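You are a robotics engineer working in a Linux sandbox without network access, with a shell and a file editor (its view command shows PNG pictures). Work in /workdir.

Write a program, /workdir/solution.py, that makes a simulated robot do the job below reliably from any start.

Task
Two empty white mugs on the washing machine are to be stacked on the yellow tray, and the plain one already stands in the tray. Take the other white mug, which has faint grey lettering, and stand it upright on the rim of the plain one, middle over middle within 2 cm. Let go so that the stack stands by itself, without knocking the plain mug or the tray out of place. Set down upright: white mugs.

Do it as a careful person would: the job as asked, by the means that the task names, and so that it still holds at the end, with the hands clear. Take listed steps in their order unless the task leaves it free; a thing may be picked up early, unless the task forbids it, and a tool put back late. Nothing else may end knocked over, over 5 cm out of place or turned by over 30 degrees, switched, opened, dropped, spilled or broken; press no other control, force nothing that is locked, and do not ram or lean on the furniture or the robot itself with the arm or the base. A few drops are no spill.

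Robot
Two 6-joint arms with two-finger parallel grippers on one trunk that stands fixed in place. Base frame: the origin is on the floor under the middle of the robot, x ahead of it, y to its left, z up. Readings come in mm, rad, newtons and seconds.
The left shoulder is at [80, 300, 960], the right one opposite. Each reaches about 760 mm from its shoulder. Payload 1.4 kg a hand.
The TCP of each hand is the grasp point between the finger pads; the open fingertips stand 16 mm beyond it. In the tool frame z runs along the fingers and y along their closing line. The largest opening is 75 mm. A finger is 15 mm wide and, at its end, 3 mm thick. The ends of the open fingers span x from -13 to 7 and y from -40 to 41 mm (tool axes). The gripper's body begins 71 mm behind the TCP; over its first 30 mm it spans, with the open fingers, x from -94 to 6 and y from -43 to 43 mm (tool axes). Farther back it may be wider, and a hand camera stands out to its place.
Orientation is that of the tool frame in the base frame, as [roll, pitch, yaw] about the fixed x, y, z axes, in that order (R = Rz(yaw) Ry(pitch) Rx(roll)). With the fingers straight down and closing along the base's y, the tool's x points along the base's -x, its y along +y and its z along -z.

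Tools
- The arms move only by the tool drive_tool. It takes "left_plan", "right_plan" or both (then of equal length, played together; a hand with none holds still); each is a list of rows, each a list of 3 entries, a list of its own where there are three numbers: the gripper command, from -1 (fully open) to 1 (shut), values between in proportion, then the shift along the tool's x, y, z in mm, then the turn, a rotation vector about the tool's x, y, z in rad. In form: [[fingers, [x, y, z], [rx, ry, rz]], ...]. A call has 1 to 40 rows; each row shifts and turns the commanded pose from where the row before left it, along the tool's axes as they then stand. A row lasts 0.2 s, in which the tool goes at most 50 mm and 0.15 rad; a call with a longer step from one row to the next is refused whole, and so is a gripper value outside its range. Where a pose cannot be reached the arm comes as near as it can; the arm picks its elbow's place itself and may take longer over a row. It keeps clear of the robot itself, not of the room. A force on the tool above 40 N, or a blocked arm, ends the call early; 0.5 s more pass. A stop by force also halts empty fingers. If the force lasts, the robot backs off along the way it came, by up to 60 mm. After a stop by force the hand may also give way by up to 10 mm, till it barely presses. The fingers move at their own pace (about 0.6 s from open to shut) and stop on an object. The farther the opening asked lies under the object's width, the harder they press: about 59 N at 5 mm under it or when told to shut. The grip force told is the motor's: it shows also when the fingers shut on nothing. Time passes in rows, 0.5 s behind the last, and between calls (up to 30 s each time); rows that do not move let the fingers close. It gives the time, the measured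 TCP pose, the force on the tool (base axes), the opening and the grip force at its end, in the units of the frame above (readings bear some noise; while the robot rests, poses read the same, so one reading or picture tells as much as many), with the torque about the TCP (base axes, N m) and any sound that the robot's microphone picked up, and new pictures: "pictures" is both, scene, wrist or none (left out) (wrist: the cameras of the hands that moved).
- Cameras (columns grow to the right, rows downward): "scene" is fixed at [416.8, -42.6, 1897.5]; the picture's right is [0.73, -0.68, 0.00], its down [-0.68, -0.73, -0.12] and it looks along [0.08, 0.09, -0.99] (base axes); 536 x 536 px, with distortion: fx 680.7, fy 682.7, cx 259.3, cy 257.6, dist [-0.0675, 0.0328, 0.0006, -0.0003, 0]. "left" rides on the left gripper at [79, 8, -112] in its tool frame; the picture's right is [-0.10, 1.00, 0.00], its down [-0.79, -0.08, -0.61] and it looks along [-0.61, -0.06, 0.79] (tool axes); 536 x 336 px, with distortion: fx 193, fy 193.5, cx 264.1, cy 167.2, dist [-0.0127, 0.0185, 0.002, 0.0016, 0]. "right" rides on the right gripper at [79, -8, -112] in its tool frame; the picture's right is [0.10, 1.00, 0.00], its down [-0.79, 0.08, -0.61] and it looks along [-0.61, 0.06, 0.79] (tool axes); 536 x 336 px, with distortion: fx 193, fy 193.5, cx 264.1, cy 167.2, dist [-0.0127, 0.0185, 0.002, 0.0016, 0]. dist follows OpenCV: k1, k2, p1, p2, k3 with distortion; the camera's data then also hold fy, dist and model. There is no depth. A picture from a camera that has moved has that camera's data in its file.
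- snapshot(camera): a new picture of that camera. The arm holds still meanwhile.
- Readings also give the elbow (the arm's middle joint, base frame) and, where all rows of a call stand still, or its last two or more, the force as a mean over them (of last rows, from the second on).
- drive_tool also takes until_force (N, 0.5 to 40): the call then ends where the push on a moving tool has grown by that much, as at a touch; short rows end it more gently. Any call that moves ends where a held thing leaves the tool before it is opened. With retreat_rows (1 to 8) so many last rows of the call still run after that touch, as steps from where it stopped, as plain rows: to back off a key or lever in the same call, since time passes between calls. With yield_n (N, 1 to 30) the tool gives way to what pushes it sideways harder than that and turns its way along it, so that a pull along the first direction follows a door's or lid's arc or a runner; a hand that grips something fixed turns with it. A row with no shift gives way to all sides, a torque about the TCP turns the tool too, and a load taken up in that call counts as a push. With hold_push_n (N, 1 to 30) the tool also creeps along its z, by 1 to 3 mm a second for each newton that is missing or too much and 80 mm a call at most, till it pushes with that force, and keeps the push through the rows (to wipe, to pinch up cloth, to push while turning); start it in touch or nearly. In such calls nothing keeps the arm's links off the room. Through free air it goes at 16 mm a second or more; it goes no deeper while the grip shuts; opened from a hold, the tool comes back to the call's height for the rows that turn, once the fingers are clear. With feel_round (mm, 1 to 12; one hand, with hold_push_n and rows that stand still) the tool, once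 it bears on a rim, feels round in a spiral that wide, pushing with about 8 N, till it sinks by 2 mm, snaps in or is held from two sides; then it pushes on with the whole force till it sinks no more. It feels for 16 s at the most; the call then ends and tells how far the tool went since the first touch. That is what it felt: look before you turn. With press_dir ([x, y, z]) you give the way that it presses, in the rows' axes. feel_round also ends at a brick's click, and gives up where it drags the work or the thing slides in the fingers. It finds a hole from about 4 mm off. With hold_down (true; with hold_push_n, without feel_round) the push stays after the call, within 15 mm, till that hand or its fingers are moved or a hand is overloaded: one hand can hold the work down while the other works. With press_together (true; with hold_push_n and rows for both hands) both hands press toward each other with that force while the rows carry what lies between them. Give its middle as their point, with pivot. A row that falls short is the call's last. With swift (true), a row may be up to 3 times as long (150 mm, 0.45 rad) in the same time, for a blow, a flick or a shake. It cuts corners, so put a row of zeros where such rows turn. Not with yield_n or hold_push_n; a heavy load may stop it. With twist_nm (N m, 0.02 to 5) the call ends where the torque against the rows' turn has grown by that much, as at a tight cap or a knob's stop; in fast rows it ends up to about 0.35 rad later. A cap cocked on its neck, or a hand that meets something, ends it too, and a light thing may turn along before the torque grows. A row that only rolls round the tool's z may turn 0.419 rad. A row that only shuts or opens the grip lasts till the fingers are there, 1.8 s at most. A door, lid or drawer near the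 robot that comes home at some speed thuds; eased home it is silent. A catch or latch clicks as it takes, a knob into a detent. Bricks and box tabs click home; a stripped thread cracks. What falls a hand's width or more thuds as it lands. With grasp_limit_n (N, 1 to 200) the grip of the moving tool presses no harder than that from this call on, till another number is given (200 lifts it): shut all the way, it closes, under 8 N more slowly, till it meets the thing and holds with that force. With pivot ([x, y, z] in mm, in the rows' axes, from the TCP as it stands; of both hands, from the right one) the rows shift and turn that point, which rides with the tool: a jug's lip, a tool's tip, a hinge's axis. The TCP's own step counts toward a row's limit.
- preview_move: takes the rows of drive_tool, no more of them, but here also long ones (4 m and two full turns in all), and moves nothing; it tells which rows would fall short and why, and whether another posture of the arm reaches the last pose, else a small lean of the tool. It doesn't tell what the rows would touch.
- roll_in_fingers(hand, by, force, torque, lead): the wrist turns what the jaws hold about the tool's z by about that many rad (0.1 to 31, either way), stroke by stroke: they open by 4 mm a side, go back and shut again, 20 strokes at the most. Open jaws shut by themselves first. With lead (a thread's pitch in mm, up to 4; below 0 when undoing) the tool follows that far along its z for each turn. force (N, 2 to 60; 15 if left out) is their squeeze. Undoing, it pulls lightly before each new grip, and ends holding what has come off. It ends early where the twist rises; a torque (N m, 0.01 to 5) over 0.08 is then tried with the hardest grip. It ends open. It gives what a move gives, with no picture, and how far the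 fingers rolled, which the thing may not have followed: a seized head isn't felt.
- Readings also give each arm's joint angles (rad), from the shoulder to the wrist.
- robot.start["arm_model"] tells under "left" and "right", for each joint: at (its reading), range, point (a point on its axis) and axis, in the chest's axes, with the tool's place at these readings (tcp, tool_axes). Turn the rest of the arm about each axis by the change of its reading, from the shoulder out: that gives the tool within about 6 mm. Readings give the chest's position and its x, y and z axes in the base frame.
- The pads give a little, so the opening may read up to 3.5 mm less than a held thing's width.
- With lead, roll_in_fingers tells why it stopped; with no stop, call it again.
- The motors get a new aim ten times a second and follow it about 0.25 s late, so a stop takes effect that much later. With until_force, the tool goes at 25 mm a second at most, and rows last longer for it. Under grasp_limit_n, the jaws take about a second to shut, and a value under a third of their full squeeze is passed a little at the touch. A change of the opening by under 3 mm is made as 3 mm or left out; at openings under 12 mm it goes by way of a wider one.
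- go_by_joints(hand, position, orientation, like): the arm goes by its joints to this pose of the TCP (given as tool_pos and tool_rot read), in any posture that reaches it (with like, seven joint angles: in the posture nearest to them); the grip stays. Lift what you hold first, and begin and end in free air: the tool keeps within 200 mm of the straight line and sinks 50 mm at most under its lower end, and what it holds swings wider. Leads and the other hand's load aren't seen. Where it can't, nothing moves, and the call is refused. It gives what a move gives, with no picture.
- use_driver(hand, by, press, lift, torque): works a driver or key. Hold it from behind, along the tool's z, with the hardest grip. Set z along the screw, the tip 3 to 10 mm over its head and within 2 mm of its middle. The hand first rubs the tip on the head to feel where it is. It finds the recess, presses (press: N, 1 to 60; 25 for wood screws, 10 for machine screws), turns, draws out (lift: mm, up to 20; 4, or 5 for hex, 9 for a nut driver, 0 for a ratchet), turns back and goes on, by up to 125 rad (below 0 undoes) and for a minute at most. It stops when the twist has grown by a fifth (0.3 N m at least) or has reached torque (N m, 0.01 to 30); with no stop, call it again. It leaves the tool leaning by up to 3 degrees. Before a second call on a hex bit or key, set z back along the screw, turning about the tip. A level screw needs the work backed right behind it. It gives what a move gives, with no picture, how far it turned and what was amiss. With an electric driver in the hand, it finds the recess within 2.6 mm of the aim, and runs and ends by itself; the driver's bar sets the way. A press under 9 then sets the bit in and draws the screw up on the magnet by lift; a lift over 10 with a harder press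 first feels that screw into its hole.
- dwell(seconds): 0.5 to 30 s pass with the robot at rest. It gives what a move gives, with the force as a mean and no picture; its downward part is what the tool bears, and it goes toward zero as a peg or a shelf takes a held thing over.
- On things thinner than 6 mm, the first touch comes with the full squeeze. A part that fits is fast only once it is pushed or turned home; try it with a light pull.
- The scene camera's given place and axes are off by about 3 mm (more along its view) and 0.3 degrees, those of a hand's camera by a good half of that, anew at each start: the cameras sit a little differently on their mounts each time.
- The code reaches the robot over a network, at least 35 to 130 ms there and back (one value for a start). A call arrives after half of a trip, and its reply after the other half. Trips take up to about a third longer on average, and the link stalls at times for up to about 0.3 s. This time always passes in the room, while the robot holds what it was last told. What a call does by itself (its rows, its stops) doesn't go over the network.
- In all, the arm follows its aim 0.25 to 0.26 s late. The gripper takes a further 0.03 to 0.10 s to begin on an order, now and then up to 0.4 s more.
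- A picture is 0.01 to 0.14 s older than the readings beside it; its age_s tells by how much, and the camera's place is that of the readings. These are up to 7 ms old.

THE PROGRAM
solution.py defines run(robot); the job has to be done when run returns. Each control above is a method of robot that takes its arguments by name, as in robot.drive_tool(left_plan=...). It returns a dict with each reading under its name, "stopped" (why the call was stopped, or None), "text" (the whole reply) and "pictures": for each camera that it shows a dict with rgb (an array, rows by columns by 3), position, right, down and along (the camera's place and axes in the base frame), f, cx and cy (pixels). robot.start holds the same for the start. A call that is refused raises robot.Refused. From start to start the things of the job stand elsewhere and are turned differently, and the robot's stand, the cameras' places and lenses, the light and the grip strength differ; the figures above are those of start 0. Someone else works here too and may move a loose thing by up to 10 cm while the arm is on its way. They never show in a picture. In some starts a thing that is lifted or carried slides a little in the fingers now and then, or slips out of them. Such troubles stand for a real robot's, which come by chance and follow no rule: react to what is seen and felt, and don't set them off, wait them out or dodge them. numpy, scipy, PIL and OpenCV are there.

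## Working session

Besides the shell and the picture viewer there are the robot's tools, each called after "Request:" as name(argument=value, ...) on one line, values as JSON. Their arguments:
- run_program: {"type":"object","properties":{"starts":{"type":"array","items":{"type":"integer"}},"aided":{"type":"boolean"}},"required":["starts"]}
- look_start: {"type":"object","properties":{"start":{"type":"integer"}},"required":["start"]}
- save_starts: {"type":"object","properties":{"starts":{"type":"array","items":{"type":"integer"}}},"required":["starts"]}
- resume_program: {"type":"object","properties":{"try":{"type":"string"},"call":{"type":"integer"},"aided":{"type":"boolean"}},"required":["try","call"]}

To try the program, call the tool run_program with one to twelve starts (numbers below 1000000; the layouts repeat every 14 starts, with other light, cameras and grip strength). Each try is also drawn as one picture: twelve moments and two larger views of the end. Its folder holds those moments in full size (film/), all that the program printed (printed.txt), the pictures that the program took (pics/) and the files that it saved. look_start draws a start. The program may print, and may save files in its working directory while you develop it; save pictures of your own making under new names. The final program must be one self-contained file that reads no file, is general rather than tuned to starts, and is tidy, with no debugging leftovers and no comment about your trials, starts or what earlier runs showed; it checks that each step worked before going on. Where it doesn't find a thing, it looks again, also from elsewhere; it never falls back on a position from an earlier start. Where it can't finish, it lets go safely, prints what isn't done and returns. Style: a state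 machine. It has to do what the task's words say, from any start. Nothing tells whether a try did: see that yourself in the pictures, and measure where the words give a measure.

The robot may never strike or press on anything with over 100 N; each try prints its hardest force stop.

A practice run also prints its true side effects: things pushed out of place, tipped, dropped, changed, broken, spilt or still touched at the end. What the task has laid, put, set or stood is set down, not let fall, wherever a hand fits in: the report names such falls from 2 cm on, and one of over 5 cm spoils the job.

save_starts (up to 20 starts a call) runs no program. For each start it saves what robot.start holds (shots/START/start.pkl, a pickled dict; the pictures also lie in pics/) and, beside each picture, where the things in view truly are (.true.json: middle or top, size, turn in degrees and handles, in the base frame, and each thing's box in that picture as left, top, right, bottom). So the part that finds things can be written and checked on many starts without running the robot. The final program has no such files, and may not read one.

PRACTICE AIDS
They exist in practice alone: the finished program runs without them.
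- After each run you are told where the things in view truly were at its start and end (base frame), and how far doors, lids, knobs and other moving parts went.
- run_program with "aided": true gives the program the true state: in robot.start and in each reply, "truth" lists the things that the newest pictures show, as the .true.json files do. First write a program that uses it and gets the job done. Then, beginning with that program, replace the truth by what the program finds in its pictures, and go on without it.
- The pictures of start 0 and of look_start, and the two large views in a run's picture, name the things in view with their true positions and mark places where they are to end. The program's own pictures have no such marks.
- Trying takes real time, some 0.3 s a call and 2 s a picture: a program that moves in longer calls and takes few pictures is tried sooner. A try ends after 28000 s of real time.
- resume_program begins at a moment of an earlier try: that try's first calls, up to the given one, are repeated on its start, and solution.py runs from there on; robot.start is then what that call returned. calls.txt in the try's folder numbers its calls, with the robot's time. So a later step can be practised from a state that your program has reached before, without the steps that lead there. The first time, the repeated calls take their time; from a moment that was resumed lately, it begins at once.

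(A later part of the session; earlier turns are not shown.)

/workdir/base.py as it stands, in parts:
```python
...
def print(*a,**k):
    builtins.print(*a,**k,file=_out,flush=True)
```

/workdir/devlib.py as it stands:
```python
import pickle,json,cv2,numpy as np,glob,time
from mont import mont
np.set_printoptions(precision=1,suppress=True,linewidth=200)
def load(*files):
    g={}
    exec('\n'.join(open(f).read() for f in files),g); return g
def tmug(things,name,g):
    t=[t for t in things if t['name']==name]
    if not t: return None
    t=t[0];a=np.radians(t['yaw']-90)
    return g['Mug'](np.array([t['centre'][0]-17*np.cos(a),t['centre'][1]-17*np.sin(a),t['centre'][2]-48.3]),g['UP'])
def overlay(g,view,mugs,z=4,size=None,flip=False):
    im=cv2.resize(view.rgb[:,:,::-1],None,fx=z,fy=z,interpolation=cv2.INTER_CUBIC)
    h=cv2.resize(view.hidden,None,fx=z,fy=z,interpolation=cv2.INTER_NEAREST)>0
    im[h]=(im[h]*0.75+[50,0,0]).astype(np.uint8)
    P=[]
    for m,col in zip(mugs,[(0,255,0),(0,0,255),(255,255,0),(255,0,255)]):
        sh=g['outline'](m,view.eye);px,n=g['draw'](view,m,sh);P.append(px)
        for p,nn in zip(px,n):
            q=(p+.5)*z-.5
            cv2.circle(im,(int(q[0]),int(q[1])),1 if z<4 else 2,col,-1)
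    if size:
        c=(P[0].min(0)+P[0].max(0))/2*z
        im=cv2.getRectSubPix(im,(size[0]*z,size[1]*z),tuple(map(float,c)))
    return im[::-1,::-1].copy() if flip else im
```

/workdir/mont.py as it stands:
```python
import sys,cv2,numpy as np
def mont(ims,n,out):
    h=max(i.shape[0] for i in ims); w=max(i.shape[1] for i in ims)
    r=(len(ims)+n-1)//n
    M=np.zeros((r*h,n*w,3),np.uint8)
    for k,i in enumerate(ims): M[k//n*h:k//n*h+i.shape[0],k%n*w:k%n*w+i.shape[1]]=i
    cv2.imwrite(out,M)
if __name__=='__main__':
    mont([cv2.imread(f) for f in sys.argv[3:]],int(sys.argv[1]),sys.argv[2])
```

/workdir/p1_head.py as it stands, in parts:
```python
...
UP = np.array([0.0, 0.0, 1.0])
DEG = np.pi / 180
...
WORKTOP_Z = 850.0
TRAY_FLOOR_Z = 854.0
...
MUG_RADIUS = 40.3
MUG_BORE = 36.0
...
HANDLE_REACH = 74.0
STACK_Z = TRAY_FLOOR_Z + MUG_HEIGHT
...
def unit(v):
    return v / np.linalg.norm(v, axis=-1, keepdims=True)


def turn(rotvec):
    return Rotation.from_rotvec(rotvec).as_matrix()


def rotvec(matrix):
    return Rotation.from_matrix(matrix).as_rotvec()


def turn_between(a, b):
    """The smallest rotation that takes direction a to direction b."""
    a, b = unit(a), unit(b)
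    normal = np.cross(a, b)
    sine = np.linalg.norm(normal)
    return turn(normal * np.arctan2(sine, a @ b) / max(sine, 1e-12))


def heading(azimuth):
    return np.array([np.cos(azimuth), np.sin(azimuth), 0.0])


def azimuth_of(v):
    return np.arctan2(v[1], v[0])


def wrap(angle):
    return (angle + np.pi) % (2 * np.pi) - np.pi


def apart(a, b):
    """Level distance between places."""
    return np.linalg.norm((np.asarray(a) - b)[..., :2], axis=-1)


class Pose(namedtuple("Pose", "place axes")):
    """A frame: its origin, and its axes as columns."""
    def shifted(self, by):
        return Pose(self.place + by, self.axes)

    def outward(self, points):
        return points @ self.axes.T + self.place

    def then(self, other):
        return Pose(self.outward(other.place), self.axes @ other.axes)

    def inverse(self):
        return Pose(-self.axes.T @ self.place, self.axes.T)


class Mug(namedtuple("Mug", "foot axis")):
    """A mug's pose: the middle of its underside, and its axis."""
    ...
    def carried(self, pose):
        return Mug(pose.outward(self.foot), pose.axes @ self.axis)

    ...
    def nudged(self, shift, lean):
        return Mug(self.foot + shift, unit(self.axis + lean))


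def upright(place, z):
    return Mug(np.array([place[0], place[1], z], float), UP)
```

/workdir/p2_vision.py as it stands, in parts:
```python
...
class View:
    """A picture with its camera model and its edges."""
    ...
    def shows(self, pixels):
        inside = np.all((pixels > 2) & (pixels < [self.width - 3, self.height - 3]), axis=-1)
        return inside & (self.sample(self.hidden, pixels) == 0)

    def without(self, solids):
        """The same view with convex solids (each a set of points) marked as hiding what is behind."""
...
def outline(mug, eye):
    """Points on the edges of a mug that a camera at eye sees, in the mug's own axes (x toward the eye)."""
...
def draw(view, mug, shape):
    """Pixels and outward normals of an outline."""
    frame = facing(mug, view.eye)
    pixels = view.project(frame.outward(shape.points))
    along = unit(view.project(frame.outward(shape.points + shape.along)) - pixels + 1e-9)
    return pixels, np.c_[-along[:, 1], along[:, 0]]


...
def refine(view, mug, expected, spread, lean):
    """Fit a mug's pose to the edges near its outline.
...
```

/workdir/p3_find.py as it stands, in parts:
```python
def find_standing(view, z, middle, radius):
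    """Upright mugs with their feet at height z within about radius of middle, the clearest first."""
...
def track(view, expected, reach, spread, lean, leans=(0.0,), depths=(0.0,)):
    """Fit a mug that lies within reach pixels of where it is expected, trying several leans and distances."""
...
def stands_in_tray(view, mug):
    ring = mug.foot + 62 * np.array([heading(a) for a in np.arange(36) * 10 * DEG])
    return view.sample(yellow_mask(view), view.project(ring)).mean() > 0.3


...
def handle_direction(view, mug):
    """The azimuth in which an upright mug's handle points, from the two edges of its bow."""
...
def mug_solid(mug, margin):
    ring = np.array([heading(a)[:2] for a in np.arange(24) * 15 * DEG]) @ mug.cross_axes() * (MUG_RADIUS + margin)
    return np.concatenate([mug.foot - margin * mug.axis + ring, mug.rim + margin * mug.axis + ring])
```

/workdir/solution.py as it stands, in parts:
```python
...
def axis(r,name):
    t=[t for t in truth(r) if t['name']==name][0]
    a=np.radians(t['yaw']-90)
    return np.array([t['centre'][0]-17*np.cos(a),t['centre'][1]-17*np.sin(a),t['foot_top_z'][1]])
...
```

```bash
cd /workdir; cat > p4_arm.py <<'E'


# -------------------------------------------------------------------- arms

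class Halted(Exception):
    """A move ended early or was refused."""


def slanted(azimuth, pitch):
    """Tool axes that point along azimuth, pitch below level, and close on a level line."""
    along = np.cos(pitch) * heading(azimuth) - np.sin(pitch) * UP
    closing = heading(azimuth + np.pi / 2)
    return np.c_[np.cross(closing, along), closing, along]


def box(x, y, z):
    return np.array([[a, b, c] for a in x for b in y for c in z], float)


class Arm:
    """One arm. Its joints are soft, so the aim that it is sent differs from the pose that it reads."""

    MAX_OPENING = 75.0

    def __init__(self, robot, side):
        self.robot, self.side = robot, side
        self.read(robot.start)
        self.aim = self.pose
        self.opening = self.MAX_OPENING

        model = robot.start["arm_model"][side]
        chest = np.array(robot.start["chest position"], float)
        base, shoulder, _, elbow, wrist, _, roll = np.array(model["point"], float) + chest
        tool = Pose(np.array(model["tcp"], float) + chest, np.array(model["tool_axes"], float).T)
        self.base = np.array([base[0], base[1], shoulder[2]])
        self.shoulder_out = apart(shoulder, base)
        self.upper, self.fore = np.linalg.norm(elbow - shoulder), np.linalg.norm(wrist - elbow)
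        self.knuckle = tool.inverse().outward(np.array(model["point"][5]) + chest)
        self.knuckle[:2] = tool.inverse().outward(roll)[:2]
        self.wrist_link = np.linalg.norm(tool.outward(self.knuckle) - wrist)
        self.camera = tool.inverse().outward(np.array(robot.start["pictures"][side]["position"], float))
        self.rest = Pose(self.base + np.array([240.0, 0.1 * self.base[1], 30.0]), slanted(0.0, 90 * DEG))

    def read(self, reply):
        axes = Rotation.from_euler("xyz", reply[self.side + "_tool_rot"]).as_matrix()
        self.pose = Pose(np.array(reply[self.side + "_tool_pos"], float), axes)
        self.width = reply[self.side + "_grip_width"]

    def joints(self, pose):
        """Where the shoulder, wrist and knuckle lie with the tool at pose."""
        knuckle = pose.outward(self.knuckle)
        out = heading(azimuth_of(knuckle - self.base))
        along = pose.axes[:, 2]
        link = unit((along @ out) * out + along[2] * UP)
        return self.base + self.shoulder_out * out, knuckle - self.wrist_link * link, knuckle

    def slack(self, pose):
        """How far the arm is from being stretched straight at pose."""
        shoulder, wrist, _ = self.joints(pose)
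        return self.upper + self.fore - np.linalg.norm(wrist - shoulder)

    def within_reach(self, pose, slack=12.0):
        """The pose, drawn level toward the shoulder as far as reach demands."""
        inward = -heading(azimuth_of(pose.place - self.base))
        for _ in range(100):
            if self.slack(pose) >= slack:
                break
            pose = pose.shifted(3 * inward)
        return pose

    def solids(self, pose):
        """Convex bodies that enclose the fingers, the hand and the arm with the tool at pose."""
        half = self.width / 2
        ball = box((-1, 1), (-1, 1), (-1, 1))
        tool = [np.r_[box((-14, 9), (-half - 8, half + 8), (20,)), box((-55, 9), (-half - 34, half + 34), (-62,))],
                box((-96, 10), (-50, 50), (-60, -105)),
                box((-85, 0), (-42, 42), (-100, -205)),
                np.r_[self.camera + 20 * ball, self.knuckle + 20 * ball]]
        shoulder, wrist, knuckle = self.joints(pose)
        span = np.linalg.norm(wrist - shoulder)
        line = (wrist - shoulder) / span
        foot = min((self.upper ** 2 - self.fore ** 2 + span ** 2) / (2 * span), self.upper)
        elbow = shoulder + foot * line + np.sqrt(self.upper ** 2 - foot ** 2) * unit(UP - line[2] * line)
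        limbs = [np.r_[a + 36 * ball, b + 36 * ball] for a, b in ((knuckle, wrist), (wrist, elbow))]
        return [pose.outward(solid) for solid in tool] + limbs

    def drive(self, *aims, pace=30.0, pause=1):
        """Send the aim through these poses, pace mm a row at most."""
        fingers = 1 - 2 * self.opening / self.MAX_OPENING
        rows, here = [], self.aim
        for aim in aims:
            shift, twist = aim.place - here.place, rotvec(here.axes.T @ aim.axes)
            count = int(np.ceil(max(np.linalg.norm(shift) / pace, np.linalg.norm(twist) / (0.004 * pace), 1)))
            for i in range(count):
                axes = here.axes @ turn(twist * i / count)
                rows.append([fingers, (axes.T @ shift / count).tolist(), (twist / count).tolist()])
            here = aim
        rows += [[fingers, [0, 0, 0], [0, 0, 0]]] * pause
        for first in range(0, len(rows), 40):
            try:
                reply = self.robot.drive_tool(**{self.side + "_plan": rows[first:first + 40]})
            except self.robot.Refused as refusal:
                raise Halted(str(refusal)) from refusal
            self.read(reply)
            dbg_move(self, reply, here)
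            if reply["stopped"]:
                self.aim = self.pose
                raise Halted(reply["stopped"])
        self.aim = here

    def aim_for(self, pose):
        """The aim that brings the tool to pose if it trails the aim as it does now."""
        swing = turn(wrap(azimuth_of(pose.place - self.base) - azimuth_of(self.pose.place - self.base)) * UP)
        lag = swing @ self.aim.axes @ self.pose.axes.T @ swing.T
        return self.within_reach(Pose(pose.place + swing @ (self.aim.place - self.pose.place), lag @ pose.axes), 3.0)

    def move(self, *poses, pace=30.0):
        self.drive(*[self.aim_for(pose) for pose in poses], pace=pace)

    def set_opening(self, opening):
        self.opening = opening
        self.drive(pause=4)
E
cat > p5_plan.py <<'E'


# ---------------------------------------------------------------- planning

Grip = namedtuple("Grip", "arm side pitch pick place cost")  # side +1: the hand is left of the mug
PINCH_DEPTH = 15.0
PINCH_OPENING = 44.0
CLEARANCE = 30.0


def pinch_pose(mug, azimuth, side, pitch):
    """The tool's pose for pinching a mug's wall where the wall runs along azimuth."""
    covered = PINCH_DEPTH / np.tan(pitch) + 7 / np.sin(pitch) - 16 * np.cos(pitch) - 3
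    place = (0.5 * covered * heading(azimuth) - PINCH_DEPTH * UP
             + side * 0.5 * (MUG_RADIUS + MUG_BORE - 2) * heading(azimuth + np.pi / 2))
    return Pose(mug.rim, turn_between(UP, mug.axis)).then(Pose(place, slanted(azimuth, pitch)))


def pinches(arm, mug, side, pitch, headroom):
    """The pinch poses that the arm reaches with headroom above them: (azimuth, its skew from the arm, pose)."""
    straight = azimuth_of(mug.foot - arm.base) + side * MUG_RADIUS / apart(mug.foot, arm.base)
    for skew in np.array([0, -10, 10, -20, 20, -30, 30]) * DEG:
        pose = pinch_pose(mug, straight + skew, side, pitch)
        if arm.slack(pose.shifted(headroom * UP)) >= 12:
            yield straight + skew, abs(skew), pose


def choose_grip(arms, scene, mug, handle, goal, plain, turned):
    """The best way to take the mug to goal with one hand, or None.

    Steep pinches hold best. Beyond that, the scene camera should see the mug at goal,
    and the mug should end turned about as it was at first (it is turned by `turned` now).
    """
    over_goal = upright(goal.foot, goal.foot[2] + CLEARANCE)
    pixels = draw(scene, over_goal, outline(over_goal, scene.eye))[0]
    grips = []
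    for arm in arms:
        for side in (1, -1):
            for pitch in np.array([46, 42, 39, 36, 33, 30]) * DEG:
                picks = []
                for azimuth, skew, pose in pinches(arm, mug, side, pitch, 40):
                    camera = pose.outward(arm.camera)
                    off_handle = abs(wrap(azimuth + side * np.pi / 2 - handle)) > 52 * DEG
                    off_plain = camera[2] > STACK_Z + 40 or apart(camera, plain.foot) > HANDLE_REACH + 25
                    if off_handle and off_plain:
                        picks.append((azimuth, skew))
                if not picks:
                    continue
                for place, place_skew, pose in pinches(arm, goal, side, pitch, CLEARANCE):
                    seen = scene.without(arm.solids(pose.shifted(CLEARANCE * UP))).shows(pixels).mean()
                    for pick, pick_skew in picks:
                        twist = max(abs(wrap(turned + place - pick)) - 25 * DEG, 0)
                        cost = (-pitch + 0.08 * (pick_skew + place_skew) + 0.1 * twist) / DEG + 30 * max(0.6 - seen, 0)
                        grips.append(Grip(arm, side, pitch, pick, place, cost))
    return min(grips, key=lambda grip: grip.cost, default=None)
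E
cat > t5.py <<'E'
from devlib import *
g=load('p1_head.py','p2_vision.py','p3_find.py','p4_arm.py','p5_plan.py');globals().update(g)
class R: pass
for s in range(20):
    r=R();r.start=d=pickle.load(open(f'shots/{s}/start.pkl','rb'));T=json.load(open(f'shots/{s}/pics/000_scene.true.json'))['things']
    arms=[Arm(r,'left'),Arm(r,'right')]
    for a in arms:a.width=7
    v=View(d['pictures']['scene']);m=upright(tmug(T,'wrapped mug blank',g).foot,850);p=upright(tmug(T,'plain mug',g).foot,854)
    t0=time.process_time()
    out=[]
    for aa in arms:
        G=choose_grip([aa],v,m,0,upright(p.foot,951),p,0)
        out+=[G and (G.arm.side,G.side,np.degrees([G.pitch,G.pick,G.place]),round(float(G.cost),1))]
    print(s,*out,round(time.process_time()-t0,1))
print(arms[0].knuckle,arms[0].wrist_link,arms[0].upper,arms[0].fore,arms[0].camera,arms[0].rest.place)
L=pickle.load(open('runs/002_start12/log.pkl','rb'));ims=[]
for i,(tag,c,rr) in enumerate(L):
    if c=='scene' and tag in('pre','high','over'):
        P=L[i+1][2]['pictures']['left'];A=np.c_[P['right'],P['down'],P['along']]
        P0=d['pictures']['left'];A0=np.c_[P0['right'],P0['down'],P0['along']]
        a=arms[0];Rt=A@A0.T@a.pose.axes;pose=Pose(P['position']-Rt@a.camera,Rt);a.width=45 if tag=='pre' else 7
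        v=View(rr['pictures'][c]).without(a.solids(pose));ims.append(overlay(g,v,[],1))
mont(ims,3,'m1.png')
E
python3 t5.py
```

```text
0 ('left', 1, array([ 36. , -34.6, -23.4]), -34.4) None 0.1
1 ('left', 1, array([ 30. , -28.7, -21.9]), -28.4) ('right', -1, array([39. ,  4.9, 36.9]), -35.2) 0.1
2 None ('right', -1, array([33. ,  7. , 30.6]), -24.3) 0.1
3 ('left', 1, array([ 39. , -31.9, -34.7]), -35.4) None 0.1
4 ('left', 1, array([ 46. , -29.7, -16.2]), -43.3) ('right', -1, array([33. , 19.9, 30.6]), -24.8) 0.1
5 ('left', 1, array([ 46. , -34.5, -26.2]), -43.3) ('right', -1, array([33. , 14.8, 30.6]), -25.6) 0.1
6 ('left', 1, array([ 30. , -33.6, -46.2]), -26.5) ('right', -1, array([33. ,  8.4, 30.6]), -30.2) 0.1
7 ('left', 1, array([ 46. , -33. , -31.9]), -41.6) ('right', -1, array([39. , 16.4, 36.8]), -38.1) 0.2
8 ('left', 1, array([ 36. , -29.4, -39.9]), -31.9) ('right', -1, array([30. , 14.5, 34.1]), -26.9) 0.1
9 ('left', 1, array([ 46. , -34.4, -26.2]), -41.5) ('right', -1, array([33. , 22.2, 30.6]), -27.6) 0.1
10 ('left', 1, array([ 42. , -38. , -29.9]), -39.3) ('right', -1, array([30. , 10.1, 34.1]), -29.7) 0.1
11 ('left', 1, array([ 42. , -24.4, -18.4]), -37.5) None 0.1
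12 ('left', 1, array([ 46. , -34.8, -16.2]), -45.4) ('right', -1, array([30. , 25.7, 50.6]), -25.2) 0.1
13 ('left', 1, array([ 46. , -30.5, -41.9]), -42.2) ('right', -1, array([39. , 13.3, 36.8]), -35.9) 0.1
14 ('left', 1, array([ 36. , -34.6, -13.4]), -36.0) None 0.1
15 ('left', 1, array([ 30. , -28.7, -21.9]), -28.4) ('right', 1, array([39. , 16. , 44.8]), -33.7) 0.1
16 None ('right', -1, array([33. ,  7. , 30.6]), -29.1) 0.1
17 ('left', 1, array([ 39. , -31.9, -14.7]), -36.7) None 0.1
18 ('left', 1, array([ 46. , -29.6, -16.2]), -44.4) ('right', -1, array([30. , 19.9, 50.6]), -25.5) 0.1
19 ('left', 1, array([ 46. , -34.5, -26.2]), -41.3) ('right', -1, array([33. , 14.8, 30.6]), -30.2) 0.2
[ -44.    -0.  -166.3] 74.06356147739736 263.94607403786097 252.22999425127847 [  78.5    7.9 -112.5] [299.9 330.  989.9]
```

View /workdir/m1.png

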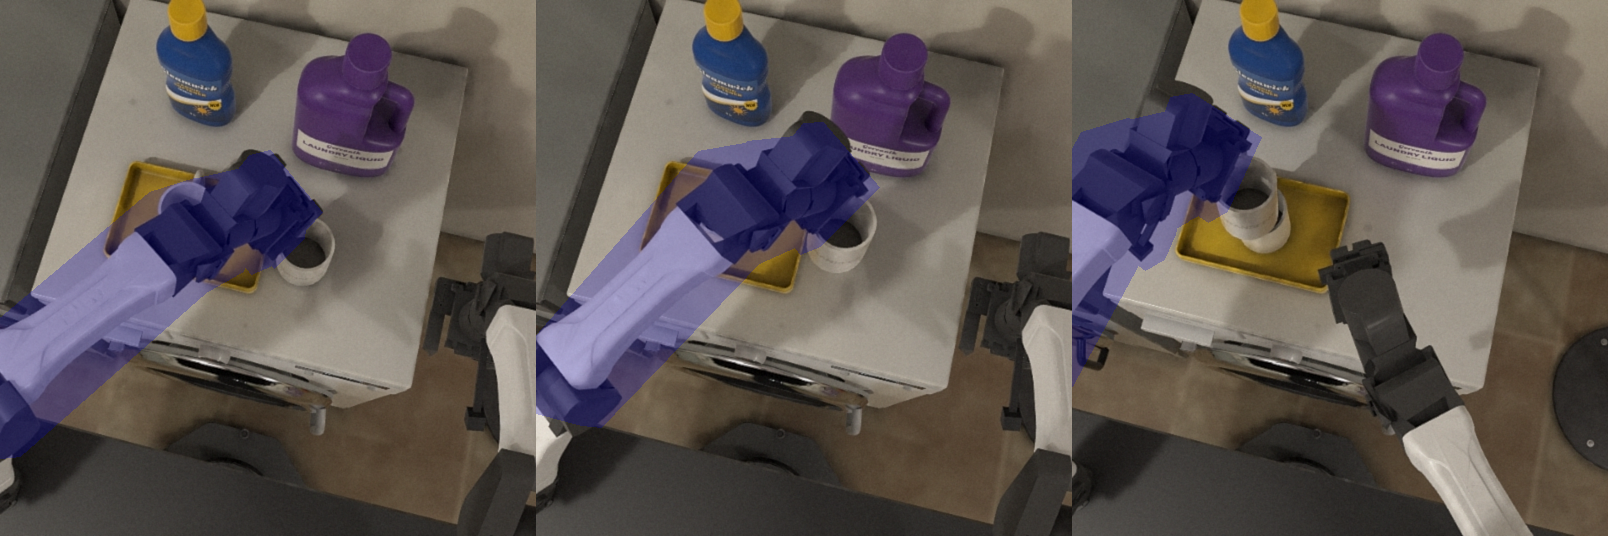

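```bash
cd /workdir; sed -i 's/np.r_\[a + 36 \* ball, b + 36 \* ball\]/np.r_[a + 31 * ball, b + 31 * ball]/' p4_arm.py
cat > p6_job.py <<'E'


# ----------------------------------------------------------------- the job

GOOD_MATCH = 0.45
SAG_OUT, SAG_DOWN, SAG_PITCH = 11.0, 21.0, 4 * DEG  # how the hand gives way under a mug


class Job:
    """The state machine: each state does one step, checks it and returns the next state."""

    def __init__(self, robot):
        self.robot = robot
        self.arms = [Arm(robot, "left"), Arm(robot, "right")]
        self.plain = None        # the mug in the tray, as the scene camera places it
        self.loose = None        # the mug to be moved, where it last stood
        self.handle = 0.0
        self.goal = None
        self.grip = None
        self.held = None         # the held mug in the tool's frame
        self.bias = np.zeros(3)  # the scene camera's places less those of the working arm
        self.turned = 0.0

    @property
    def arm(self):
        return self.grip.arm

    def run(self):
        state = self.clear_view
        for _ in range(40):
            dbg("STATE", state.__name__)
            try:
                state = state()
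            except Halted as reason:
                dbg("HALTED", reason)
                return
            if state is None:
                return

    def look(self, camera):
        reply = self.robot.snapshot(camera=camera)
        dbg_pic(self, camera, reply)
        return View(reply["pictures"][camera])

    def look_from_above(self):
        return self.look("scene").without([solid + self.bias for arm in self.arms for solid in arm.solids(arm.pose)])

    def see_by_hand(self, expected, reach):
        fit = track(self.look(self.arm.side), expected, reach, (20, 20, 20), 0.12, (-0.07, 0, 0.07), (-16, -8, 0, 8, 16))
        dbg_fit("hand", fit, expected)
        return fit.mug if fit.match > GOOD_MATCH else None

    def see_held(self):
        """Measure anew how the mug lies in the fingers."""
        mug = self.see_by_hand(self.held.carried(self.arm.pose), 24)
        if mug is not None:
            self.held = mug.carried(self.arm.pose.inverse())
            dbg("   held", self.held.rim, np.degrees(self.held.axis))
        return mug

    def load_shift(self, sign):
        """The aim that keeps the hand in place as it takes on (+1) or gives up (-1) the mug's weight."""
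        aim = self.arm.aim
        azimuth = azimuth_of(aim.place - self.arm.base)
        return Pose(aim.place + sign * (SAG_OUT * heading(azimuth) + SAG_DOWN * UP),
                    turn(-sign * SAG_PITCH * heading(azimuth + np.pi / 2)) @ aim.axes)

    def pose_for(self, foot, azimuth):
        """The tool's pose that holds the mug upright with its foot at foot."""
        axes = slanted(azimuth, self.grip.pitch)
        axes = turn_between(self.lean_fix @ axes @ self.held.axis, UP) @ axes
        return Pose(foot - self.bias - axes @ self.held.foot, axes)

    # States.

    def clear_view(self):
        for arm in self.arms:
            arm.move(arm.pose.shifted(60 * UP), arm.rest, pace=40)
        return self.survey

    def survey(self):
        scene = self.look_from_above()
        mugs = [fit.mug for fit in find_standing(scene, WORKTOP_Z, np.array([520.0, 0, 0]), 420) if fit.match > 0.5]
        plain = [mug for mug in mugs if stands_in_tray(scene, mug)]
        loose = [mug for mug in mugs if not stands_in_tray(scene, mug)]
        if not plain or not loose:
            return None
        guess = upright(plain[0].foot, TRAY_FLOOR_Z)
        self.plain = refine(scene, guess, guess, (20, 20, 0.3), 0.002).mug
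        self.loose = loose[0]
        self.handle = handle_direction(scene, self.loose)[0]
        self.goal = upright(self.plain.foot, STACK_Z)
        self.grip = choose_grip(self.arms, scene, self.loose, self.handle, self.goal, self.plain, self.turned)
        dbg("   survey", self.loose.foot, self.plain.foot, np.degrees(self.handle), self.grip and (self.arm.side, self.grip.side, np.degrees(self.grip[2:5])))
        return self.approach if self.grip else None

    def approach(self):
        arm, grip = self.arm, self.grip
        back = -heading(grip.pick)
        pinch = pinch_pose(self.loose, grip.pick, grip.side, grip.pitch)
        viewpoint = arm.within_reach(pinch.shifted(75 * UP + 45 * back))
        arm.opening = PINCH_OPENING
        arm.move(arm.pose.shifted(40 * UP), arm.within_reach(viewpoint.shifted(45 * UP)), viewpoint, pace=40)
        mug = self.see_by_hand(self.loose, 44)
        if mug is None:
            return self.withdraw
        self.target = mug
        return self.straddle

    def straddle(self):
        arm, grip = self.arm, self.grip
        mug = self.target
        for height, pace in ((42, 20), (8, 10), (0, 6)):
            pinch = pinch_pose(mug, grip.pick, grip.side, grip.pitch)
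            arm.move(pinch.shifted(height * (mug.axis - 0.25 * heading(grip.pick))), pace=pace)
            mug = self.see_by_hand(mug, 16)
            if mug is None:
                return self.withdraw
        pinch = pinch_pose(mug, grip.pick, grip.side, grip.pitch)
        dbg("   straddle miss", (arm.pose.place - pinch.place) @ slanted(grip.pick, 0)[:, ::-1], np.degrees(rotvec(arm.pose.axes @ pinch.axes.T)))
        self.bias = self.loose.foot - mug.foot
        self.lean_fix = np.eye(3)
        self.held = mug.carried(arm.pose.inverse())
        dbg("   bias", self.bias, np.degrees(mug.axis[:2]))
        return self.pinch

    def pinch(self):
        self.arm.set_opening(0.0)
        if not 2 < self.arm.width < 16 or self.see_held() is None:
            return None
        return self.lift

    def lift(self):
        arm = self.arm
        loaded = self.load_shift(1)
        arm.drive(loaded, arm.within_reach(loaded.shifted(45 * UP), 6), pace=12)
        if self.see_held() is None:
            return None
        return self.carry

    def carry(self):
        arm, grip = self.arm, self.grip
        height = STACK_Z + CLEARANCE + 8
        here = self.held.carried(arm.pose).foot + self.bias
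        raised = arm.within_reach(self.pose_for(upright(here, height).foot, grip.pick))
        aside = 95 * grip.side * heading(grip.place + np.pi / 2) - 55 * heading(grip.place)
        waiting = arm.within_reach(self.pose_for(upright(self.goal.foot + aside, height).foot, grip.place))
        arm.move(raised, waiting, pace=25)
        if self.see_held() is None:
            return None
        scene = self.look_from_above().without([mug_solid(self.held.carried(arm.pose.shifted(self.bias)), 8)])
        fits = find_standing(scene, TRAY_FLOOR_Z, self.plain.foot, 130)
        fits = [fit for fit in fits if fit.match > 0.5 and stands_in_tray(scene, fit.mug)]
        if not fits:
            return None
        dbg_fit("plain", fits[0], self.plain)
        self.plain = fits[0].mug
        self.goal = upright(self.plain.foot, STACK_Z)
        return self.align

    def align(self):
        arm, grip = self.arm, self.grip
        for gap in (CLEARANCE, 18, 10, 8, 8, 8):
            arm.move(self.pose_for(self.goal.foot + gap * UP, grip.place), pace=20)
            if self.see_held() is None:
                return None
            by_arm = self.held.carried(arm.pose)
            expected = Mug(by_arm.foot + self.bias, self.lean_fix @ by_arm.axis)
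            scene = self.look_from_above()
            fit = track(scene, expected, 12, (10, 10, 1), 0.06, (-0.05, 0, 0.05))
            dbg_fit("above", fit, expected)
            below = track(scene.without([mug_solid(fit.mug, 3)]), self.plain, 6, (10, 10, 0.3), 0.002)
            dbg_fit("below", below, self.plain)
            self.bias[:2] = (fit.mug.foot - by_arm.foot)[:2]
            self.lean_fix = turn_between(by_arm.axis, fit.mug.axis)
            dbg("   align", fit.mug.foot - self.goal.foot, np.degrees(fit.mug.axis[:2]))
            if gap <= 10 and apart(fit.mug.foot, self.goal.foot) < 2.5 and fit.mug.tilt < 2 * DEG:
                break
        return self.lower

    def lower(self):
        arm = self.arm
        seat = self.pose_for(self.goal.foot, self.grip.place)
        arm.move(seat, pace=4)
        arm.drive(self.load_shift(-1).shifted(-4 * UP), pace=5)
        dbg("   seat", arm.pose.place - seat.place, np.degrees(rotvec(arm.pose.axes @ seat.axes.T)))
        self.see_held()
        self.look("scene")
        return self.release

    def release(self):
        arm = self.arm
        arm.set_opening(PINCH_OPENING)
        self.see_held()
        back = -heading(self.grip.place)
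        arm.move(arm.within_reach(arm.pose.shifted(45 * UP + 10 * back)),
                 arm.within_reach(arm.pose.shifted(75 * UP + 50 * back)), pace=15)
        self.see_by_hand(self.goal.nudged(-self.bias, 0), 30)
        return self.finish

    def withdraw(self):
        arm = self.arm
        arm.move(arm.within_reach(arm.pose.shifted(60 * UP)), arm.rest.shifted(60 * UP), arm.rest, pace=35)
        return self.survey

    def finish(self):
        arm = self.arm
        arm.move(arm.rest.shifted(110 * UP), pace=35)
        scene = self.look_from_above()
        top = track(scene, self.goal, 20, (20, 20, 0.3), 0.05)
        dbg_fit("top", top, self.goal)
        below = track(scene.without([mug_solid(top.mug, 3)]), self.plain, 6, (10, 10, 0.3), 0.002)
        dbg_fit("below", below, self.plain)
        return None


def run(robot):
    Job(robot).run()
E
cat > p0_dbg.py <<'E'
import pickle as _pk, sys as _sys
np.set_printoptions(precision=1, suppress=True, linewidth=200)
_out = open('out.txt', 'w'); _LOG = []; _TR = [None]
def dbg(*a):
    print(*a, file=_out, flush=True)
def dbg_move(arm, r, aim):
    az = azimuth_of(arm.pose.place - arm.base); B = slanted(az, 0)[:, ::-1] * [1, 1, -1]
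    dbg('   mv', arm.side[0], r['t'], arm.pose.place, 'lag', (aim.place - arm.pose.place) @ B, np.degrees(rotvec(aim.axes @ arm.pose.axes.T)) @ B,
        'F', np.array(r[arm.side + '_force']) @ B, 'w', arm.width, 'slack %.0f' % arm.slack(aim), r['stopped'] or '',
        [l for l in r['text'].split('\n') if not l.startswith(('t:', 'left_', 'right_', 'chest', 'left joints', 'right joints')) and l != r['stopped']] or '')
def dbg_pic(job, cam, r):
    st = _sys._getframe(1)
    while st.f_back.f_code.co_name != 'run': st = st.f_back
    _LOG.append(dict(cam=cam, pic=r['pictures'][cam], truth=r.get('truth'), state=st.f_code.co_name, fits=[],
                     arms={a.side: (tuple(a.pose), a.width) for a in job.arms}, bias=job.bias.copy()))
    s = ''
    for t in r.get('truth') or []:
        if 'mug' in t['name']:
            a = np.radians(t['yaw'] - 90)
            s += ' %s [%.0f %.0f %.0f] yaw %.0f tilt %.0f' % (t['name'][:5], t['centre'][0] - 17 * np.cos(a), t['centre'][1] - 17 * np.sin(a), t['centre'][2] - 48.3, t['yaw'] - 90, t['tilt'])
    dbg('   pic', len(_LOG) - 1, cam, s)
def dbg_fit(tag, fit, exp):
    _LOG[-1]['fits'].append((tag, tuple(fit.mug), tuple(exp), fit.match, fit.seen))
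    dbg('   fit', tag, fit.mug.foot, 'd', fit.mug.foot - exp.foot, 'lean', np.degrees(fit.mug.axis[:2]), 'match %.2f seen %.2f' % (fit.match, fit.seen))
E
cat > p9_dbg.py <<'E'

_run = run
def run(robot):
    try:
        _run(robot)
    finally:
        _pk.dump(_LOG, open('log.pkl', 'wb'))
E
cat > build.sh <<'E'
#!/bin/bash
# dev build with logging; extra files are appended before the wrapper
cat p1_head.py p0_dbg.py p2_vision.py p3_find.py p4_arm.py p5_plan.py p6_job.py "$@" p9_dbg.py > solution.py
E
chmod +x build.sh; ./build.sh
```

```text
(no output)
```

Request:
run_program(starts=[2,3], aided=true)

```text
start 2: the program ran to its end; ended at 50 s after 46 calls; force stops 0; side effects: none; picture: runs/005_start2/film.png
truly, at the start (base frame, mm): wrapped mug blank middle [562.0, -200.0, 898.0], turned 90.0 degrees; plain mug middle [517.0, 130.0, 902.0], turned 90.0 degrees; washing machine soap drawer middle [417.0, 236.0, 770.0], slid to 0.0 (shut 0.0, open 200.0); washing machine start button middle [334.0, -205.0, 760.0], slid to -0.0 (shut 0.0, open 2.0); finished work tray middle [500.0, 130.0, 865.0], turned -180.0 degrees; tumble dryer start button middle [314.0, 435.0, 760.0], slid to -0.0 (shut 0.0, open 2.0); washing machine power button middle [334.0, -100.0, 760.0], slid to -0.0 (shut 0.0, open 2.0); washing machine program dial middle [326.0, 55.0, 776.0], turned to -0.0 degrees (shut 0.0, open 315.0); fabric softener middle [710.0, 170.0, 981.0], turned -100.0 degrees; lint roller middle [470.0, 600.0, 876.0], turned 100.0 degrees; laundry detergent middle [690.0, -70.0, 991.0], turned -90.0 degrees; lid middle [710.0, 170.0, 1098.0], turned -100.0 degrees; lid middle [690.0, -70.0, 1116.0], turned -90.0 degrees
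truly, at the end (base frame, mm): wrapped mug blank middle [525.0, 144.0, 999.0], turned 116.0 degrees; plain mug middle [517.0, 130.0, 902.0], turned 90.0 degrees; tumble dryer start button middle [314.0, 435.0, 760.0], slid to -0.0 (shut 0.0, open 2.0); washing machine soap drawer middle [417.0, 236.0, 770.0], slid to 0.0 (shut 0.0, open 200.0); finished work tray middle [500.0, 130.0, 865.0], turned 180.0 degrees; washing machine start button middle [334.0, -205.0, 760.0], slid to -0.0 (shut 0.0, open 2.0); washing machine program dial middle [326.0, 55.0, 776.0], turned to -0.0 degrees (shut 0.0, open 315.0); lid middle [690.0, -70.0, 1116.0], turned -90.0 degrees; washing machine power button middle [334.0, -100.0, 760.0], slid to -0.0 (shut 0.0, open 2.0); lint roller middle [470.0, 600.0, 876.0], turned 100.0 degrees; laundry detergent middle [690.0, -70.0, 991.0], turned -90.0 degrees; fabric softener middle [710.0, 170.0, 981.0], turned -100.0 degrees
truly, parts that move: washing machine soap drawer slides from 0 (shut) to 200 (open) mm: 0 at the start, 0 to 0 on the way, 0 at the end; washing machine start button slides from 0 (shut) to 2 (open) mm: -0 at the start, -0 to -0 on the way, -0 at the end; tumble dryer start button slides from 0 (shut) to 2 (open) mm: -0 at the start, -0 to -0 on the way, -0 at the end; washing machine power button slides from 0 (shut) to 2 (open) mm: -0 at the start, -0 to -0 on the way, -0 at the end; washing machine program dial turns from 0 (shut) to 315 (open) degrees: -0 at the start, -0 to -0 on the way, -0 at the end

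start 3: the program ran to its end; ended at 24 s after 15 calls; force stops 0; side effects: mug blank is still touched; picture: runs/005_start3/film.png
truly, at the start (base frame, mm): wrapped mug blank middle [591.0, -67.0, 898.0], turned 90.0 degrees; plain mug middle [567.0, 130.0, 902.0], turned 90.0 degrees; washing machine soap drawer middle [467.0, 236.0, 770.0], slid to 0.0 (shut 0.0, open 200.0); washing machine start button middle [384.0, -205.0, 760.0], slid to -0.0 (shut 0.0, open 2.0); tumble dryer start button middle [364.0, 435.0, 760.0], slid to -0.0 (shut 0.0, open 2.0); finished work tray middle [550.0, 130.0, 865.0], turned -180.0 degrees; washing machine power button middle [384.0, -100.0, 760.0], slid to -0.0 (shut 0.0, open 2.0); washing machine program dial middle [376.0, 55.0, 776.0], turned to -0.0 degrees (shut 0.0, open 315.0); tumble dryer power button middle [364.0, 540.0, 760.0], slid to -0.0 (shut 0.0, open 2.0); lint roller middle [520.0, 600.0, 876.0], turned 100.0 degrees; fabric softener middle [760.0, 170.0, 981.0], turned -100.0 degrees; laundry detergent middle [740.0, -70.0, 991.0], turned -90.0 degrees; lid middle [760.0, 170.0, 1098.0], turned -100.0 degrees
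truly, at the end (base frame, mm): wrapped mug blank middle [601.0, -68.0, 914.0], turned 112.0 degrees; plain mug middle [567.0, 130.0, 902.0], turned 90.0 degrees; laundry detergent middle [740.0, -70.0, 991.0], turned -90.0 degrees; lid middle [740.0, -70.0, 1116.0], turned -90.0 degrees; finished work tray middle [550.0, 130.0, 865.0], turned -180.0 degrees; fabric softener middle [760.0, 170.0, 981.0], turned -100.0 degrees; washing machine start button middle [384.0, -205.0, 760.0], slid to -0.0 (shut 0.0, open 2.0); lid middle [760.0, 170.0, 1098.0], turned -100.0 degrees; washing machine power button middle [384.0, -100.0, 760.0], slid to -0.0 (shut 0.0, open 2.0); washing machine program dial middle [376.0, 55.0, 776.0], turned to -0.0 degrees (shut 0.0, open 315.0); washing machine soap drawer middle [467.0, 236.0, 770.0], slid to 0.0 (shut 0.0, open 200.0)
truly, parts that move: washing machine soap drawer slides from 0 (shut) to 200 (open) mm: 0 at the start, 0 to 0 on the way, 0 at the end; washing machine start button slides from 0 (shut) to 2 (open) mm: -0 at the start, -0 to -0 on the way, -0 at the end; tumble dryer start button slides from 0 (shut) to 2 (open) mm: -0 at the start, -0 to -0 on the way, -0 at the end; washing machine power button slides from 0 (shut) to 2 (open) mm: -0 at the start, -0 to -0 on the way, -0 at the end; washing machine program dial turns from 0 (shut) to 315 (open) degrees: -0 at the start, -0 to -0 on the way, -0 at the end; tumble dryer power button slides from 0 (shut) to 2 (open) mm: -0 at the start, -0 to -0 on the way, -0 at the end
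```

```bash
cd /workdir; ls runs; cat runs/*5_start2/out.txt | tr -s ' ' | sed 's/plain \[.*//' | cut -c1-150
```

```text
002_start12
003_start3
004_start12
005_start2
005_start3
STATE clear_view
 mv l 1.8 [303.4 327.7 987.2] lag [-3. 2.7 2.7] [ 0. 0.2 -0.2] F [ 3.9 -0.2 2.1] w 75.0 slack 137 
 mv r 3.6 [ 304.4 -328.1 990.4] lag [-4.1 -2.4 -0.5] [ 0.3 0.3 -0. ] F [ 2.2 1.8 -0.8] w 75.0 slack 137 
STATE survey
 pic 0 scene wrapp [545 -200 850] yaw 0 tilt 0 
 survey [ 542.7 -203.5 850. ] [497. 125.6 854. ] 0.0 ('right', -1, array([33. , 16.6, 40.5]))
STATE approach
 mv r 8.9 [ 515. -253.3 1011.4] lag [ 1. 1.3 -4.9] [-0.1 0.3 0.6] F [-0.4 -1.5 2.2] w 43.9 slack 175 
 pic 1 right wrapp [545 -200 850] yaw 0 tilt 0 
 fit hand [ 533.5 -192. 840.5] d [-9.3 11.5 -9.5] lean [ 4.4 -3.2] match 0.68 seen 0.71
STATE straddle
 mv r 11.2 [ 551.4 -235.8 954.6] lag [2.4 2.4 1.1] [ 0.5 -0.4 0.1] F [-4.3 -0.3 -0.5] w 43.9 slack 155 
 pic 2 right wrapp [545 -200 850] yaw 0 tilt 0 
 fit hand [ 536.3 -194. 842.4] d [ 2.8 -2.1 1.9] lean [ 4.5 -2.9] match 0.65 seen 0.78
 mv r 13.3 [ 563.6 -231.6 936.4] lag [ 0.1 2.5 -6.5] [ 0.2 0.3 -0.1] F [-0.3 -0.8 1.8] w 43.9 slack 160 
 pic 3 right wrapp [545 -200 850] yaw 0 tilt 0 
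 fit hand [ 537.9 -194.1 842.7] d [ 1.6 -0.1 0.3] lean [ 4.4 -3.2] match 0.70 seen 0.73
 mv r 15.1 [ 563.8 -229.8 919.7] lag [ 0.1 0.9 -5.3] [-0. 0.2 0. ] F [-0.9 -0.5 1.1] w 43.9 slack 164 
 pic 4 right wrapp [545 -200 850] yaw 0 tilt 0 
 fit hand [ 539.1 -194.9 842.1] d [ 1.2 -0.8 -0.5] lean [ 4.7 -2.4] match 0.66 seen 0.86
 straddle miss [-1.4 1.8 1. ] [ 0.9 -0.2 -0.1]
 bias [ 3.7 -8.5 7.9] [ 4.7 -2.4]
STATE pinch
 mv r 17.3 [ 565.6 -229.7 921. ] lag [-1.7 1. -6.6] [ 0.2 0.9 -0. ] F [-1.6 -0.6 0.6] w 9.8 slack 164 
 pic 5 right wrapp [544 -203 851] yaw 4 tilt 1 
 fit hand [ 538.4 -196.9 842.6] d [-3.4 -1.9 -0.4] lean [ 4.5 -3.7] match 0.61 seen 0.83
 held [ -6.3 32.2 -18.3] [-48.4 -0.7 -30.7]
STATE lift
 mv r 19.7 [ 563.8 -230.4 949.7] lag [11.1 1.5 30.7] [ 0.2 -5.1 0.2] F [-1.6 0.2 -6.2] w 9.8 slack 141 
 pic 6 right wrapp [541 -203 878] yaw 4 tilt 2 
 fit hand [ 533.9 -197.4 872.1] d [-0.1 0.4 -0.1] lean [ 6. -3.6] match 0.63 seen 0.83
 held [ -5.7 32.6 -19. ] [-48.1 -0.7 -31.2]
STATE carry
 mv r 23.9 [ 545.2 10.5 1070.3] lag [ 9.7 1.3 23.8] [ 0.2 -4.6 0.5] F [-6.7 0.1 -5.7] w 9.8 slack 45 
 pic 7 right wrapp [517 32 995] yaw 28 tilt 5 
 fit hand [514.8 27.4 988. ] d [-0.1 -0.2 0.1] lean [ 0.1 -0.1] match 0.62 seen 0.83
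 held [ -6.2 32.2 -18.4] [-48.4 -0.9 -30.7]
 pic 8 scene wrapp [517 32 995] yaw 28 tilt 5 
 fit 
STATE align
 mv r 27.3 [ 524.6 118.4 1055.2] lag [ 8.4 1.2 24.1] [ 0.4 -4.9 -0.3] F [-9.8 -0.2 -6.5] w 9.8 slack 15 
 pic 9 right wrapp [495 141 978] yaw 29 tilt 5 
 fit hand [494.1 134.4 972.7] d [ 0.2 0.2 -0.1] lean [0. 0.5] match 0.61 seen 0.83
 held [ -6.3 32.4 -18.1] [-48.4 -0.7 -30.7]
 pic 10 scene wrapp [495 141 978] yaw 29 tilt 5 
 fit above [493.6 133.8 980.6] d [-4.1 7.9 -0. ] lean [-4.4 1.7] match 0.67 seen 0.50
 fit below [497.3 126. 854. ] d [ 0.3 0.5 -0. ] lean [-0. 0.] match 0.53 seen 0.22
 align [-3.4 8.2 29.6] [-4.4 1.7]
 mv r 29.5 [ 533.3 108.2 1046.1] lag [ 8.3 0.1 18.5] [ 0.6 -4.2 -0.2] F [-3.7 -0.2 -1. ] w 9.8 slack 15 
 pic 11 right wrapp [500 134 971] yaw 28 tilt 1 
 fit hand [497.5 127.7 966.2] d [-0.2 0.2 -0.2] lean [ 3.8 -1.4] match 0.64 seen 0.83
 held [ -6.2 32.8 -17.9] [-48.4 -0.7 -30.6]
 pic 12 scene wrapp [500 134 971] yaw 28 tilt 1 
 fit above [495.8 128.3 974. ] d [-1.3 1.3 -0.1] lean [-1. -0.1] match 0.71 seen 0.49
 fit below [497. 125.7 854. ] d [0.1 0.2 0. ] lean [-0. 0.] match 0.68 seen 0.25
 align [-1.2 2.8 23. ] [-1. -0.1]
 mv r 31.5 [ 536.6 105.4 1027.7] lag [ 7.9 0.8 23.3] [ 0.6 -4.2 -0.2] F [5.8 0. 0.8] w 9.8 slack 18 
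 pic 13 right wrapp [503 131 952] yaw 29 tilt 0 
 fit hand [499.6 124.7 948.4] d [ 0.2 -0. -0. ] lean [ 4.9 -1.2] match 0.64 seen 0.83
 held [ -6.4 32.8 -17.6] [-48.5 -0.6 -30.5]
 pic 14 scene wrapp [503 131 952] yaw 29 tilt 0 
 fit above [494.7 123.9 956.3] d [-3.2 -1.4 0. ] lean [1.5 0.7] match 0.70 seen 0.49
 fit below [497.3 125.8 854. ] d [0.3 0.3 0. ] lean [-0. 0.] match 0.68 seen 0.20
 align [-2.3 -1.7 5.3] [1.5 0.7]
 mv r 33.5 [ 538.7 105.9 1028.1] lag [ 6.6 2.2 26.4] [ 0.3 -4.5 0. ] F [-2.2 0.3 -3.2] w 9.8 slack 22 
 pic 15 right wrapp [506 132 953] yaw 28 tilt 2 
 fit hand [502.9 127. 948.5] d [-0.4 0.6 0.2] lean [ 3.6 -2.3] match 0.66 seen 0.83
 held [ -6.3 33.3 -18.1] [-48.3 -0.8 -30.8]
 pic 16 scene wrapp [506 132 953] yaw 28 tilt 2 
 fit above [502.3 128.4 956.4] d [ 4.3 2.2 -0. ] lean [-1.5 -1.6] match 0.69 seen 0.48
 fit below [497.3 126. 854. ] d [0.3 0.4 0. ] lean [-0. 0.] match 0.69 seen 0.22
 align [5.3 2.8 5.4] [-1.5 -1.6]
 mv r 35.5 [ 533.6 103.3 1036.8] lag [ 9.5 2.5 19.8] [ 0.2 -4. 0.2] F [-7.9 0. -5.7] w 9.8 slack 15 
 pic 17 right wrapp [501 127 961] yaw 28 tilt 0 
 fit hand [496.6 121.8 957.3] d [ 0.5 -0.9 -0.2] lean [ 4.9 -0.8] match 0.63 seen 0.83
 held [ -6.3 32.5 -17.8] [-48.5 -0.7 -30.5]
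 pic 18 scene wrapp [501 127 961] yaw 28 tilt 0 
 fit above [496.4 122. 965.2] d [ 0.4 -1.2 -0.1] lean [-0.3 -0. ] match 0.74 seen 0.47
 fit below [497.1 125.6 854. ] d [0.2 0. 0. ] lean [-0. 0.] match 0.68 seen 0.22
 align [-0.6 -3.5 14.2] [-0.3 -0. ]
 mv r 37.5 [ 534.6 106.9 1028.3] lag [ 9.6 2.5 21.9] [ 0.2 -4.5 0.1] F [-10.5 -0.5 -6.2] w 9.8 slack 14 
 pic 19 right wrapp [502 130 952] yaw 28 tilt 1 
 fit hand [496.6 125.1 949.2] d [0. 0.4 0. ] lean [ 5.4 -0.8] match 0.63 seen 0.83
 held [ -6.1 32.6 -18.1] [-48.3 -0.8 -30.8]
 pic 20 scene wrapp [502 130 952] yaw 28 tilt 1 
 fit above [493.7 122.6 957.1] d [-2.7 -2.7 0. ] lean [2.1 0.9] match 0.68 seen 0.48
 fit below [497.2 125.5 854. ] d [ 0.2 -0.1 0. ] lean [-0. 0.] match 0.69 seen 0.20
 align [-3.3 -3. 6.1] [2.1 0.9]
STATE lower
 mv r 39.8 [ 539.1 111. 1028.3] lag [ 4.9 3.3 16.8] [-0. -3.3 0.1] F [ 6.7 -0.3 2. ] w 9.8 slack 24 
 mv r 41.8 [ 537.7 110.3 1027.5] lag [-4.6 2.9 -7.4] [0.4 1.4 0.2] F [ 5.8 -0.8 2.8] w 9.8 slack 30 
 seat [2.7 1.8 4.3] [ 1.1 -1.6 -0.2]
 pic 21 right wrapp [508 135 953] yaw 28 tilt 4 
 fit hand [504.4 131.3 946.8] d [-0.5 -0.2 -0.1] lean [ 1.9 -2.4] match 0.63 seen 0.83
 held [ -6.1 33. -18. ] [-48.5 -0.6 -30.5]
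 pic 22 scene wrapp [508 135 953] yaw 28 tilt 4 
STATE release
 mv r 44.2 [ 538.2 110. 1027.9] lag [-4.8 3.4 -7.8] [0.5 1.5 0.3] F [ 4. -1. 2.6] w 43.6 slack 30 
 pic 23 right wrapp [510 137 951] yaw 26 tilt 0 
 fit hand [502.9 131.7 946.2] d [-2.1 0.7 -0.9] lean [ 5. -1.] match 0.69 seen 0.82
 held [ -7.5 33.2 -13.5] [-50.2 -1.6 -27.6]
 mv r 47.0 [ 499. 77.2 1093.1] lag [-3.7 2.9 2. ] [0.3 0.1 0.2] F [ 8.9 -1.3 3.5] w 43.6 slack 30 
 pic 24 right wrapp [510 137 951] yaw 26 tilt 0 
 fit hand [498.2 128.8 944.1] d [-1.7 0.7 0.9] lean [ 5.5 -0.4] match 0.71 seen 0.73
STATE finish
 mv r 50.2 [ 360. -202.1 1100.1] lag [-98.7 -98.8 1.8] [ -1.3 18. -10.8] F [-0.2 0.1 -1.2] w 43.6 slack 53 ['right hand out of reach, approached as fa
 pic 25 scene wrapp [510 137 951] yaw 26 tilt 0 
 fit top [505.9 132.1 951. ] d [ 8.9 6.6 -0. ] lean [0. 0.3] match 0.77 seen 1.00
 fit below [497. 125.3 854. ] d [ 0.1 -0.2 0. ] lean [0. 0.] match 0.83 seen 0.44
```

```bash
cd /workdir; cat runs/*5_start3/out.txt | tr -s ' ' | sed 's/plain \[.*//' | cut -c1-170 | tail -n +5
cat > sh.py <<'E'
# usage: sh.py rundir idx,idx,... [zoom]
import sys
from devlib import *
g=load('p1_head.py','p2_vision.py','p3_find.py');globals().update(g)
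ims=[]
for a in sys.argv[1:]:
    d,ii=a.split(':');L=pickle.load(open(glob.glob('runs/'+d)[0]+'/log.pkl','rb'))
    for i in map(int,ii.split(',')):
        e=L[i];v=View(e['pic']);M=[Mug(*f[1]) for f in e['fits']]
        if e['cam']=='scene': im=overlay(g,v,M,3,(178,112)) if M else cv2.resize(overlay(g,v,M,1)[50:386],(536,336))
        else: im=overlay(g,v,M,1,None,True)
        cv2.putText(im,'%s %d %s %s'%(d,i,e['state'],' '.join('%.2f'%f[3] for f in e['fits'])),(5,20),0,.6,(0,255,0),2);ims.append(im)
mont(ims,3,'m1.png')
E
python3 sh.py 005_start3:1,2,4,5,6 005_start2:4,7,8,14
```

```text
 pic 0 scene wrapp [574 -67 850] yaw 0 tilt 0 
 survey [586.5 -67.3 850. ] [563. 131.2 854. ] 0.0 ('left', 1, array([ 36. , -31.3, -44.2]))
STATE approach
 mv l 9.5 [574.1 -15.1 995.5] lag [ 0.1 -1.4 13. ] [ 0.1 -1.7 -0.2] F [ 7. -0.1 1.2] w 44.0 slack 46 
 pic 1 left wrapp [574 -67 850] yaw 0 tilt 0 
 fit hand [576.9 -75.2 868.5] d [-9.6 -7.8 18.5] lean [-2.5 1.2] match 0.59 seen 0.85
STATE straddle
 mv l 11.3 [ 587.1 -38.7 1014.6] lag [ 2.2 -1.2 -8.7] [0.3 0.4 0.1] F [-4.1 0.5 0.7] w 44.0 slack 41 
 pic 2 left wrapp [574 -67 850] yaw 0 tilt 0 
 fit hand [575.6 -76.9 866.7] d [-1.3 -1.8 -1.8] lean [-2.2 1.3] match 0.58 seen 0.70
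 mv l 13.9 [598.8 -46.7 956.8] lag [ 0.4 -1.9 -8.5] [-0. 0.8 0.2] F [-3.6 -0.4 -0.2] w 44.0 slack 43 
 pic 3 left wrapp [574 -67 850] yaw 0 tilt 0 
 fit hand [574.9 -79.5 866. ] d [-0.7 -2.5 -0.7] lean [-3.2 2.3] match 0.55 seen 0.79
 mv l 15.5 [597.7 -48.5 943. ] lag [-0.3 -2.7 -3.3] [-0.2 0.3 -0.1] F [-0.8 1.1 0.9] w 44.0 slack 50 
 pic 4 left wrapp [574 -67 850] yaw 0 tilt 0 
 fit hand [573.1 -78.2 866.4] d [-1.9 1.2 0.5] lean [-2.8 2. ] match 0.52 seen 0.91
 straddle miss [2.2 0.7 5.6] [ 0.1 -0.1 0.3]
 bias [ 13.5 10.9 -16.4] [-2.8 2. ]
STATE pinch
 mv l 22.0 [597.9 -48.7 942.8] lag [-0.6 -2.6 -3.1] [-0.5 0.3 -0.2] F [-0.6 -0.2 0.8] w 12.9 slack 50 
 pic 5 left wrapp [576 -63 851] yaw -2 tilt 1 
 fit hand [575.7 -76.1 868.2] d [2.1 2. 2.1] lean [-4.4 5.4] match 0.51 seen 0.90
 held [ -9.8 -30.8 -25.1] [-44.4 2.6 -36.1]
STATE lift
 mv l 24.3 [600.8 -47.7 986.4] lag [ 8.5 -5.1 19.3] [-1. -3.4 -0.7] F [-6. -1.2 0.7] w 1.4 slack 31 
 pic 6 left wrapp [585 -74 866] yaw 22 tilt 5 
 fit hand [568.2 -75.6 925.5] d [-11.3 -0.7 14. ] lean [-3.5 2.8] match 0.30 seen 1.00
```

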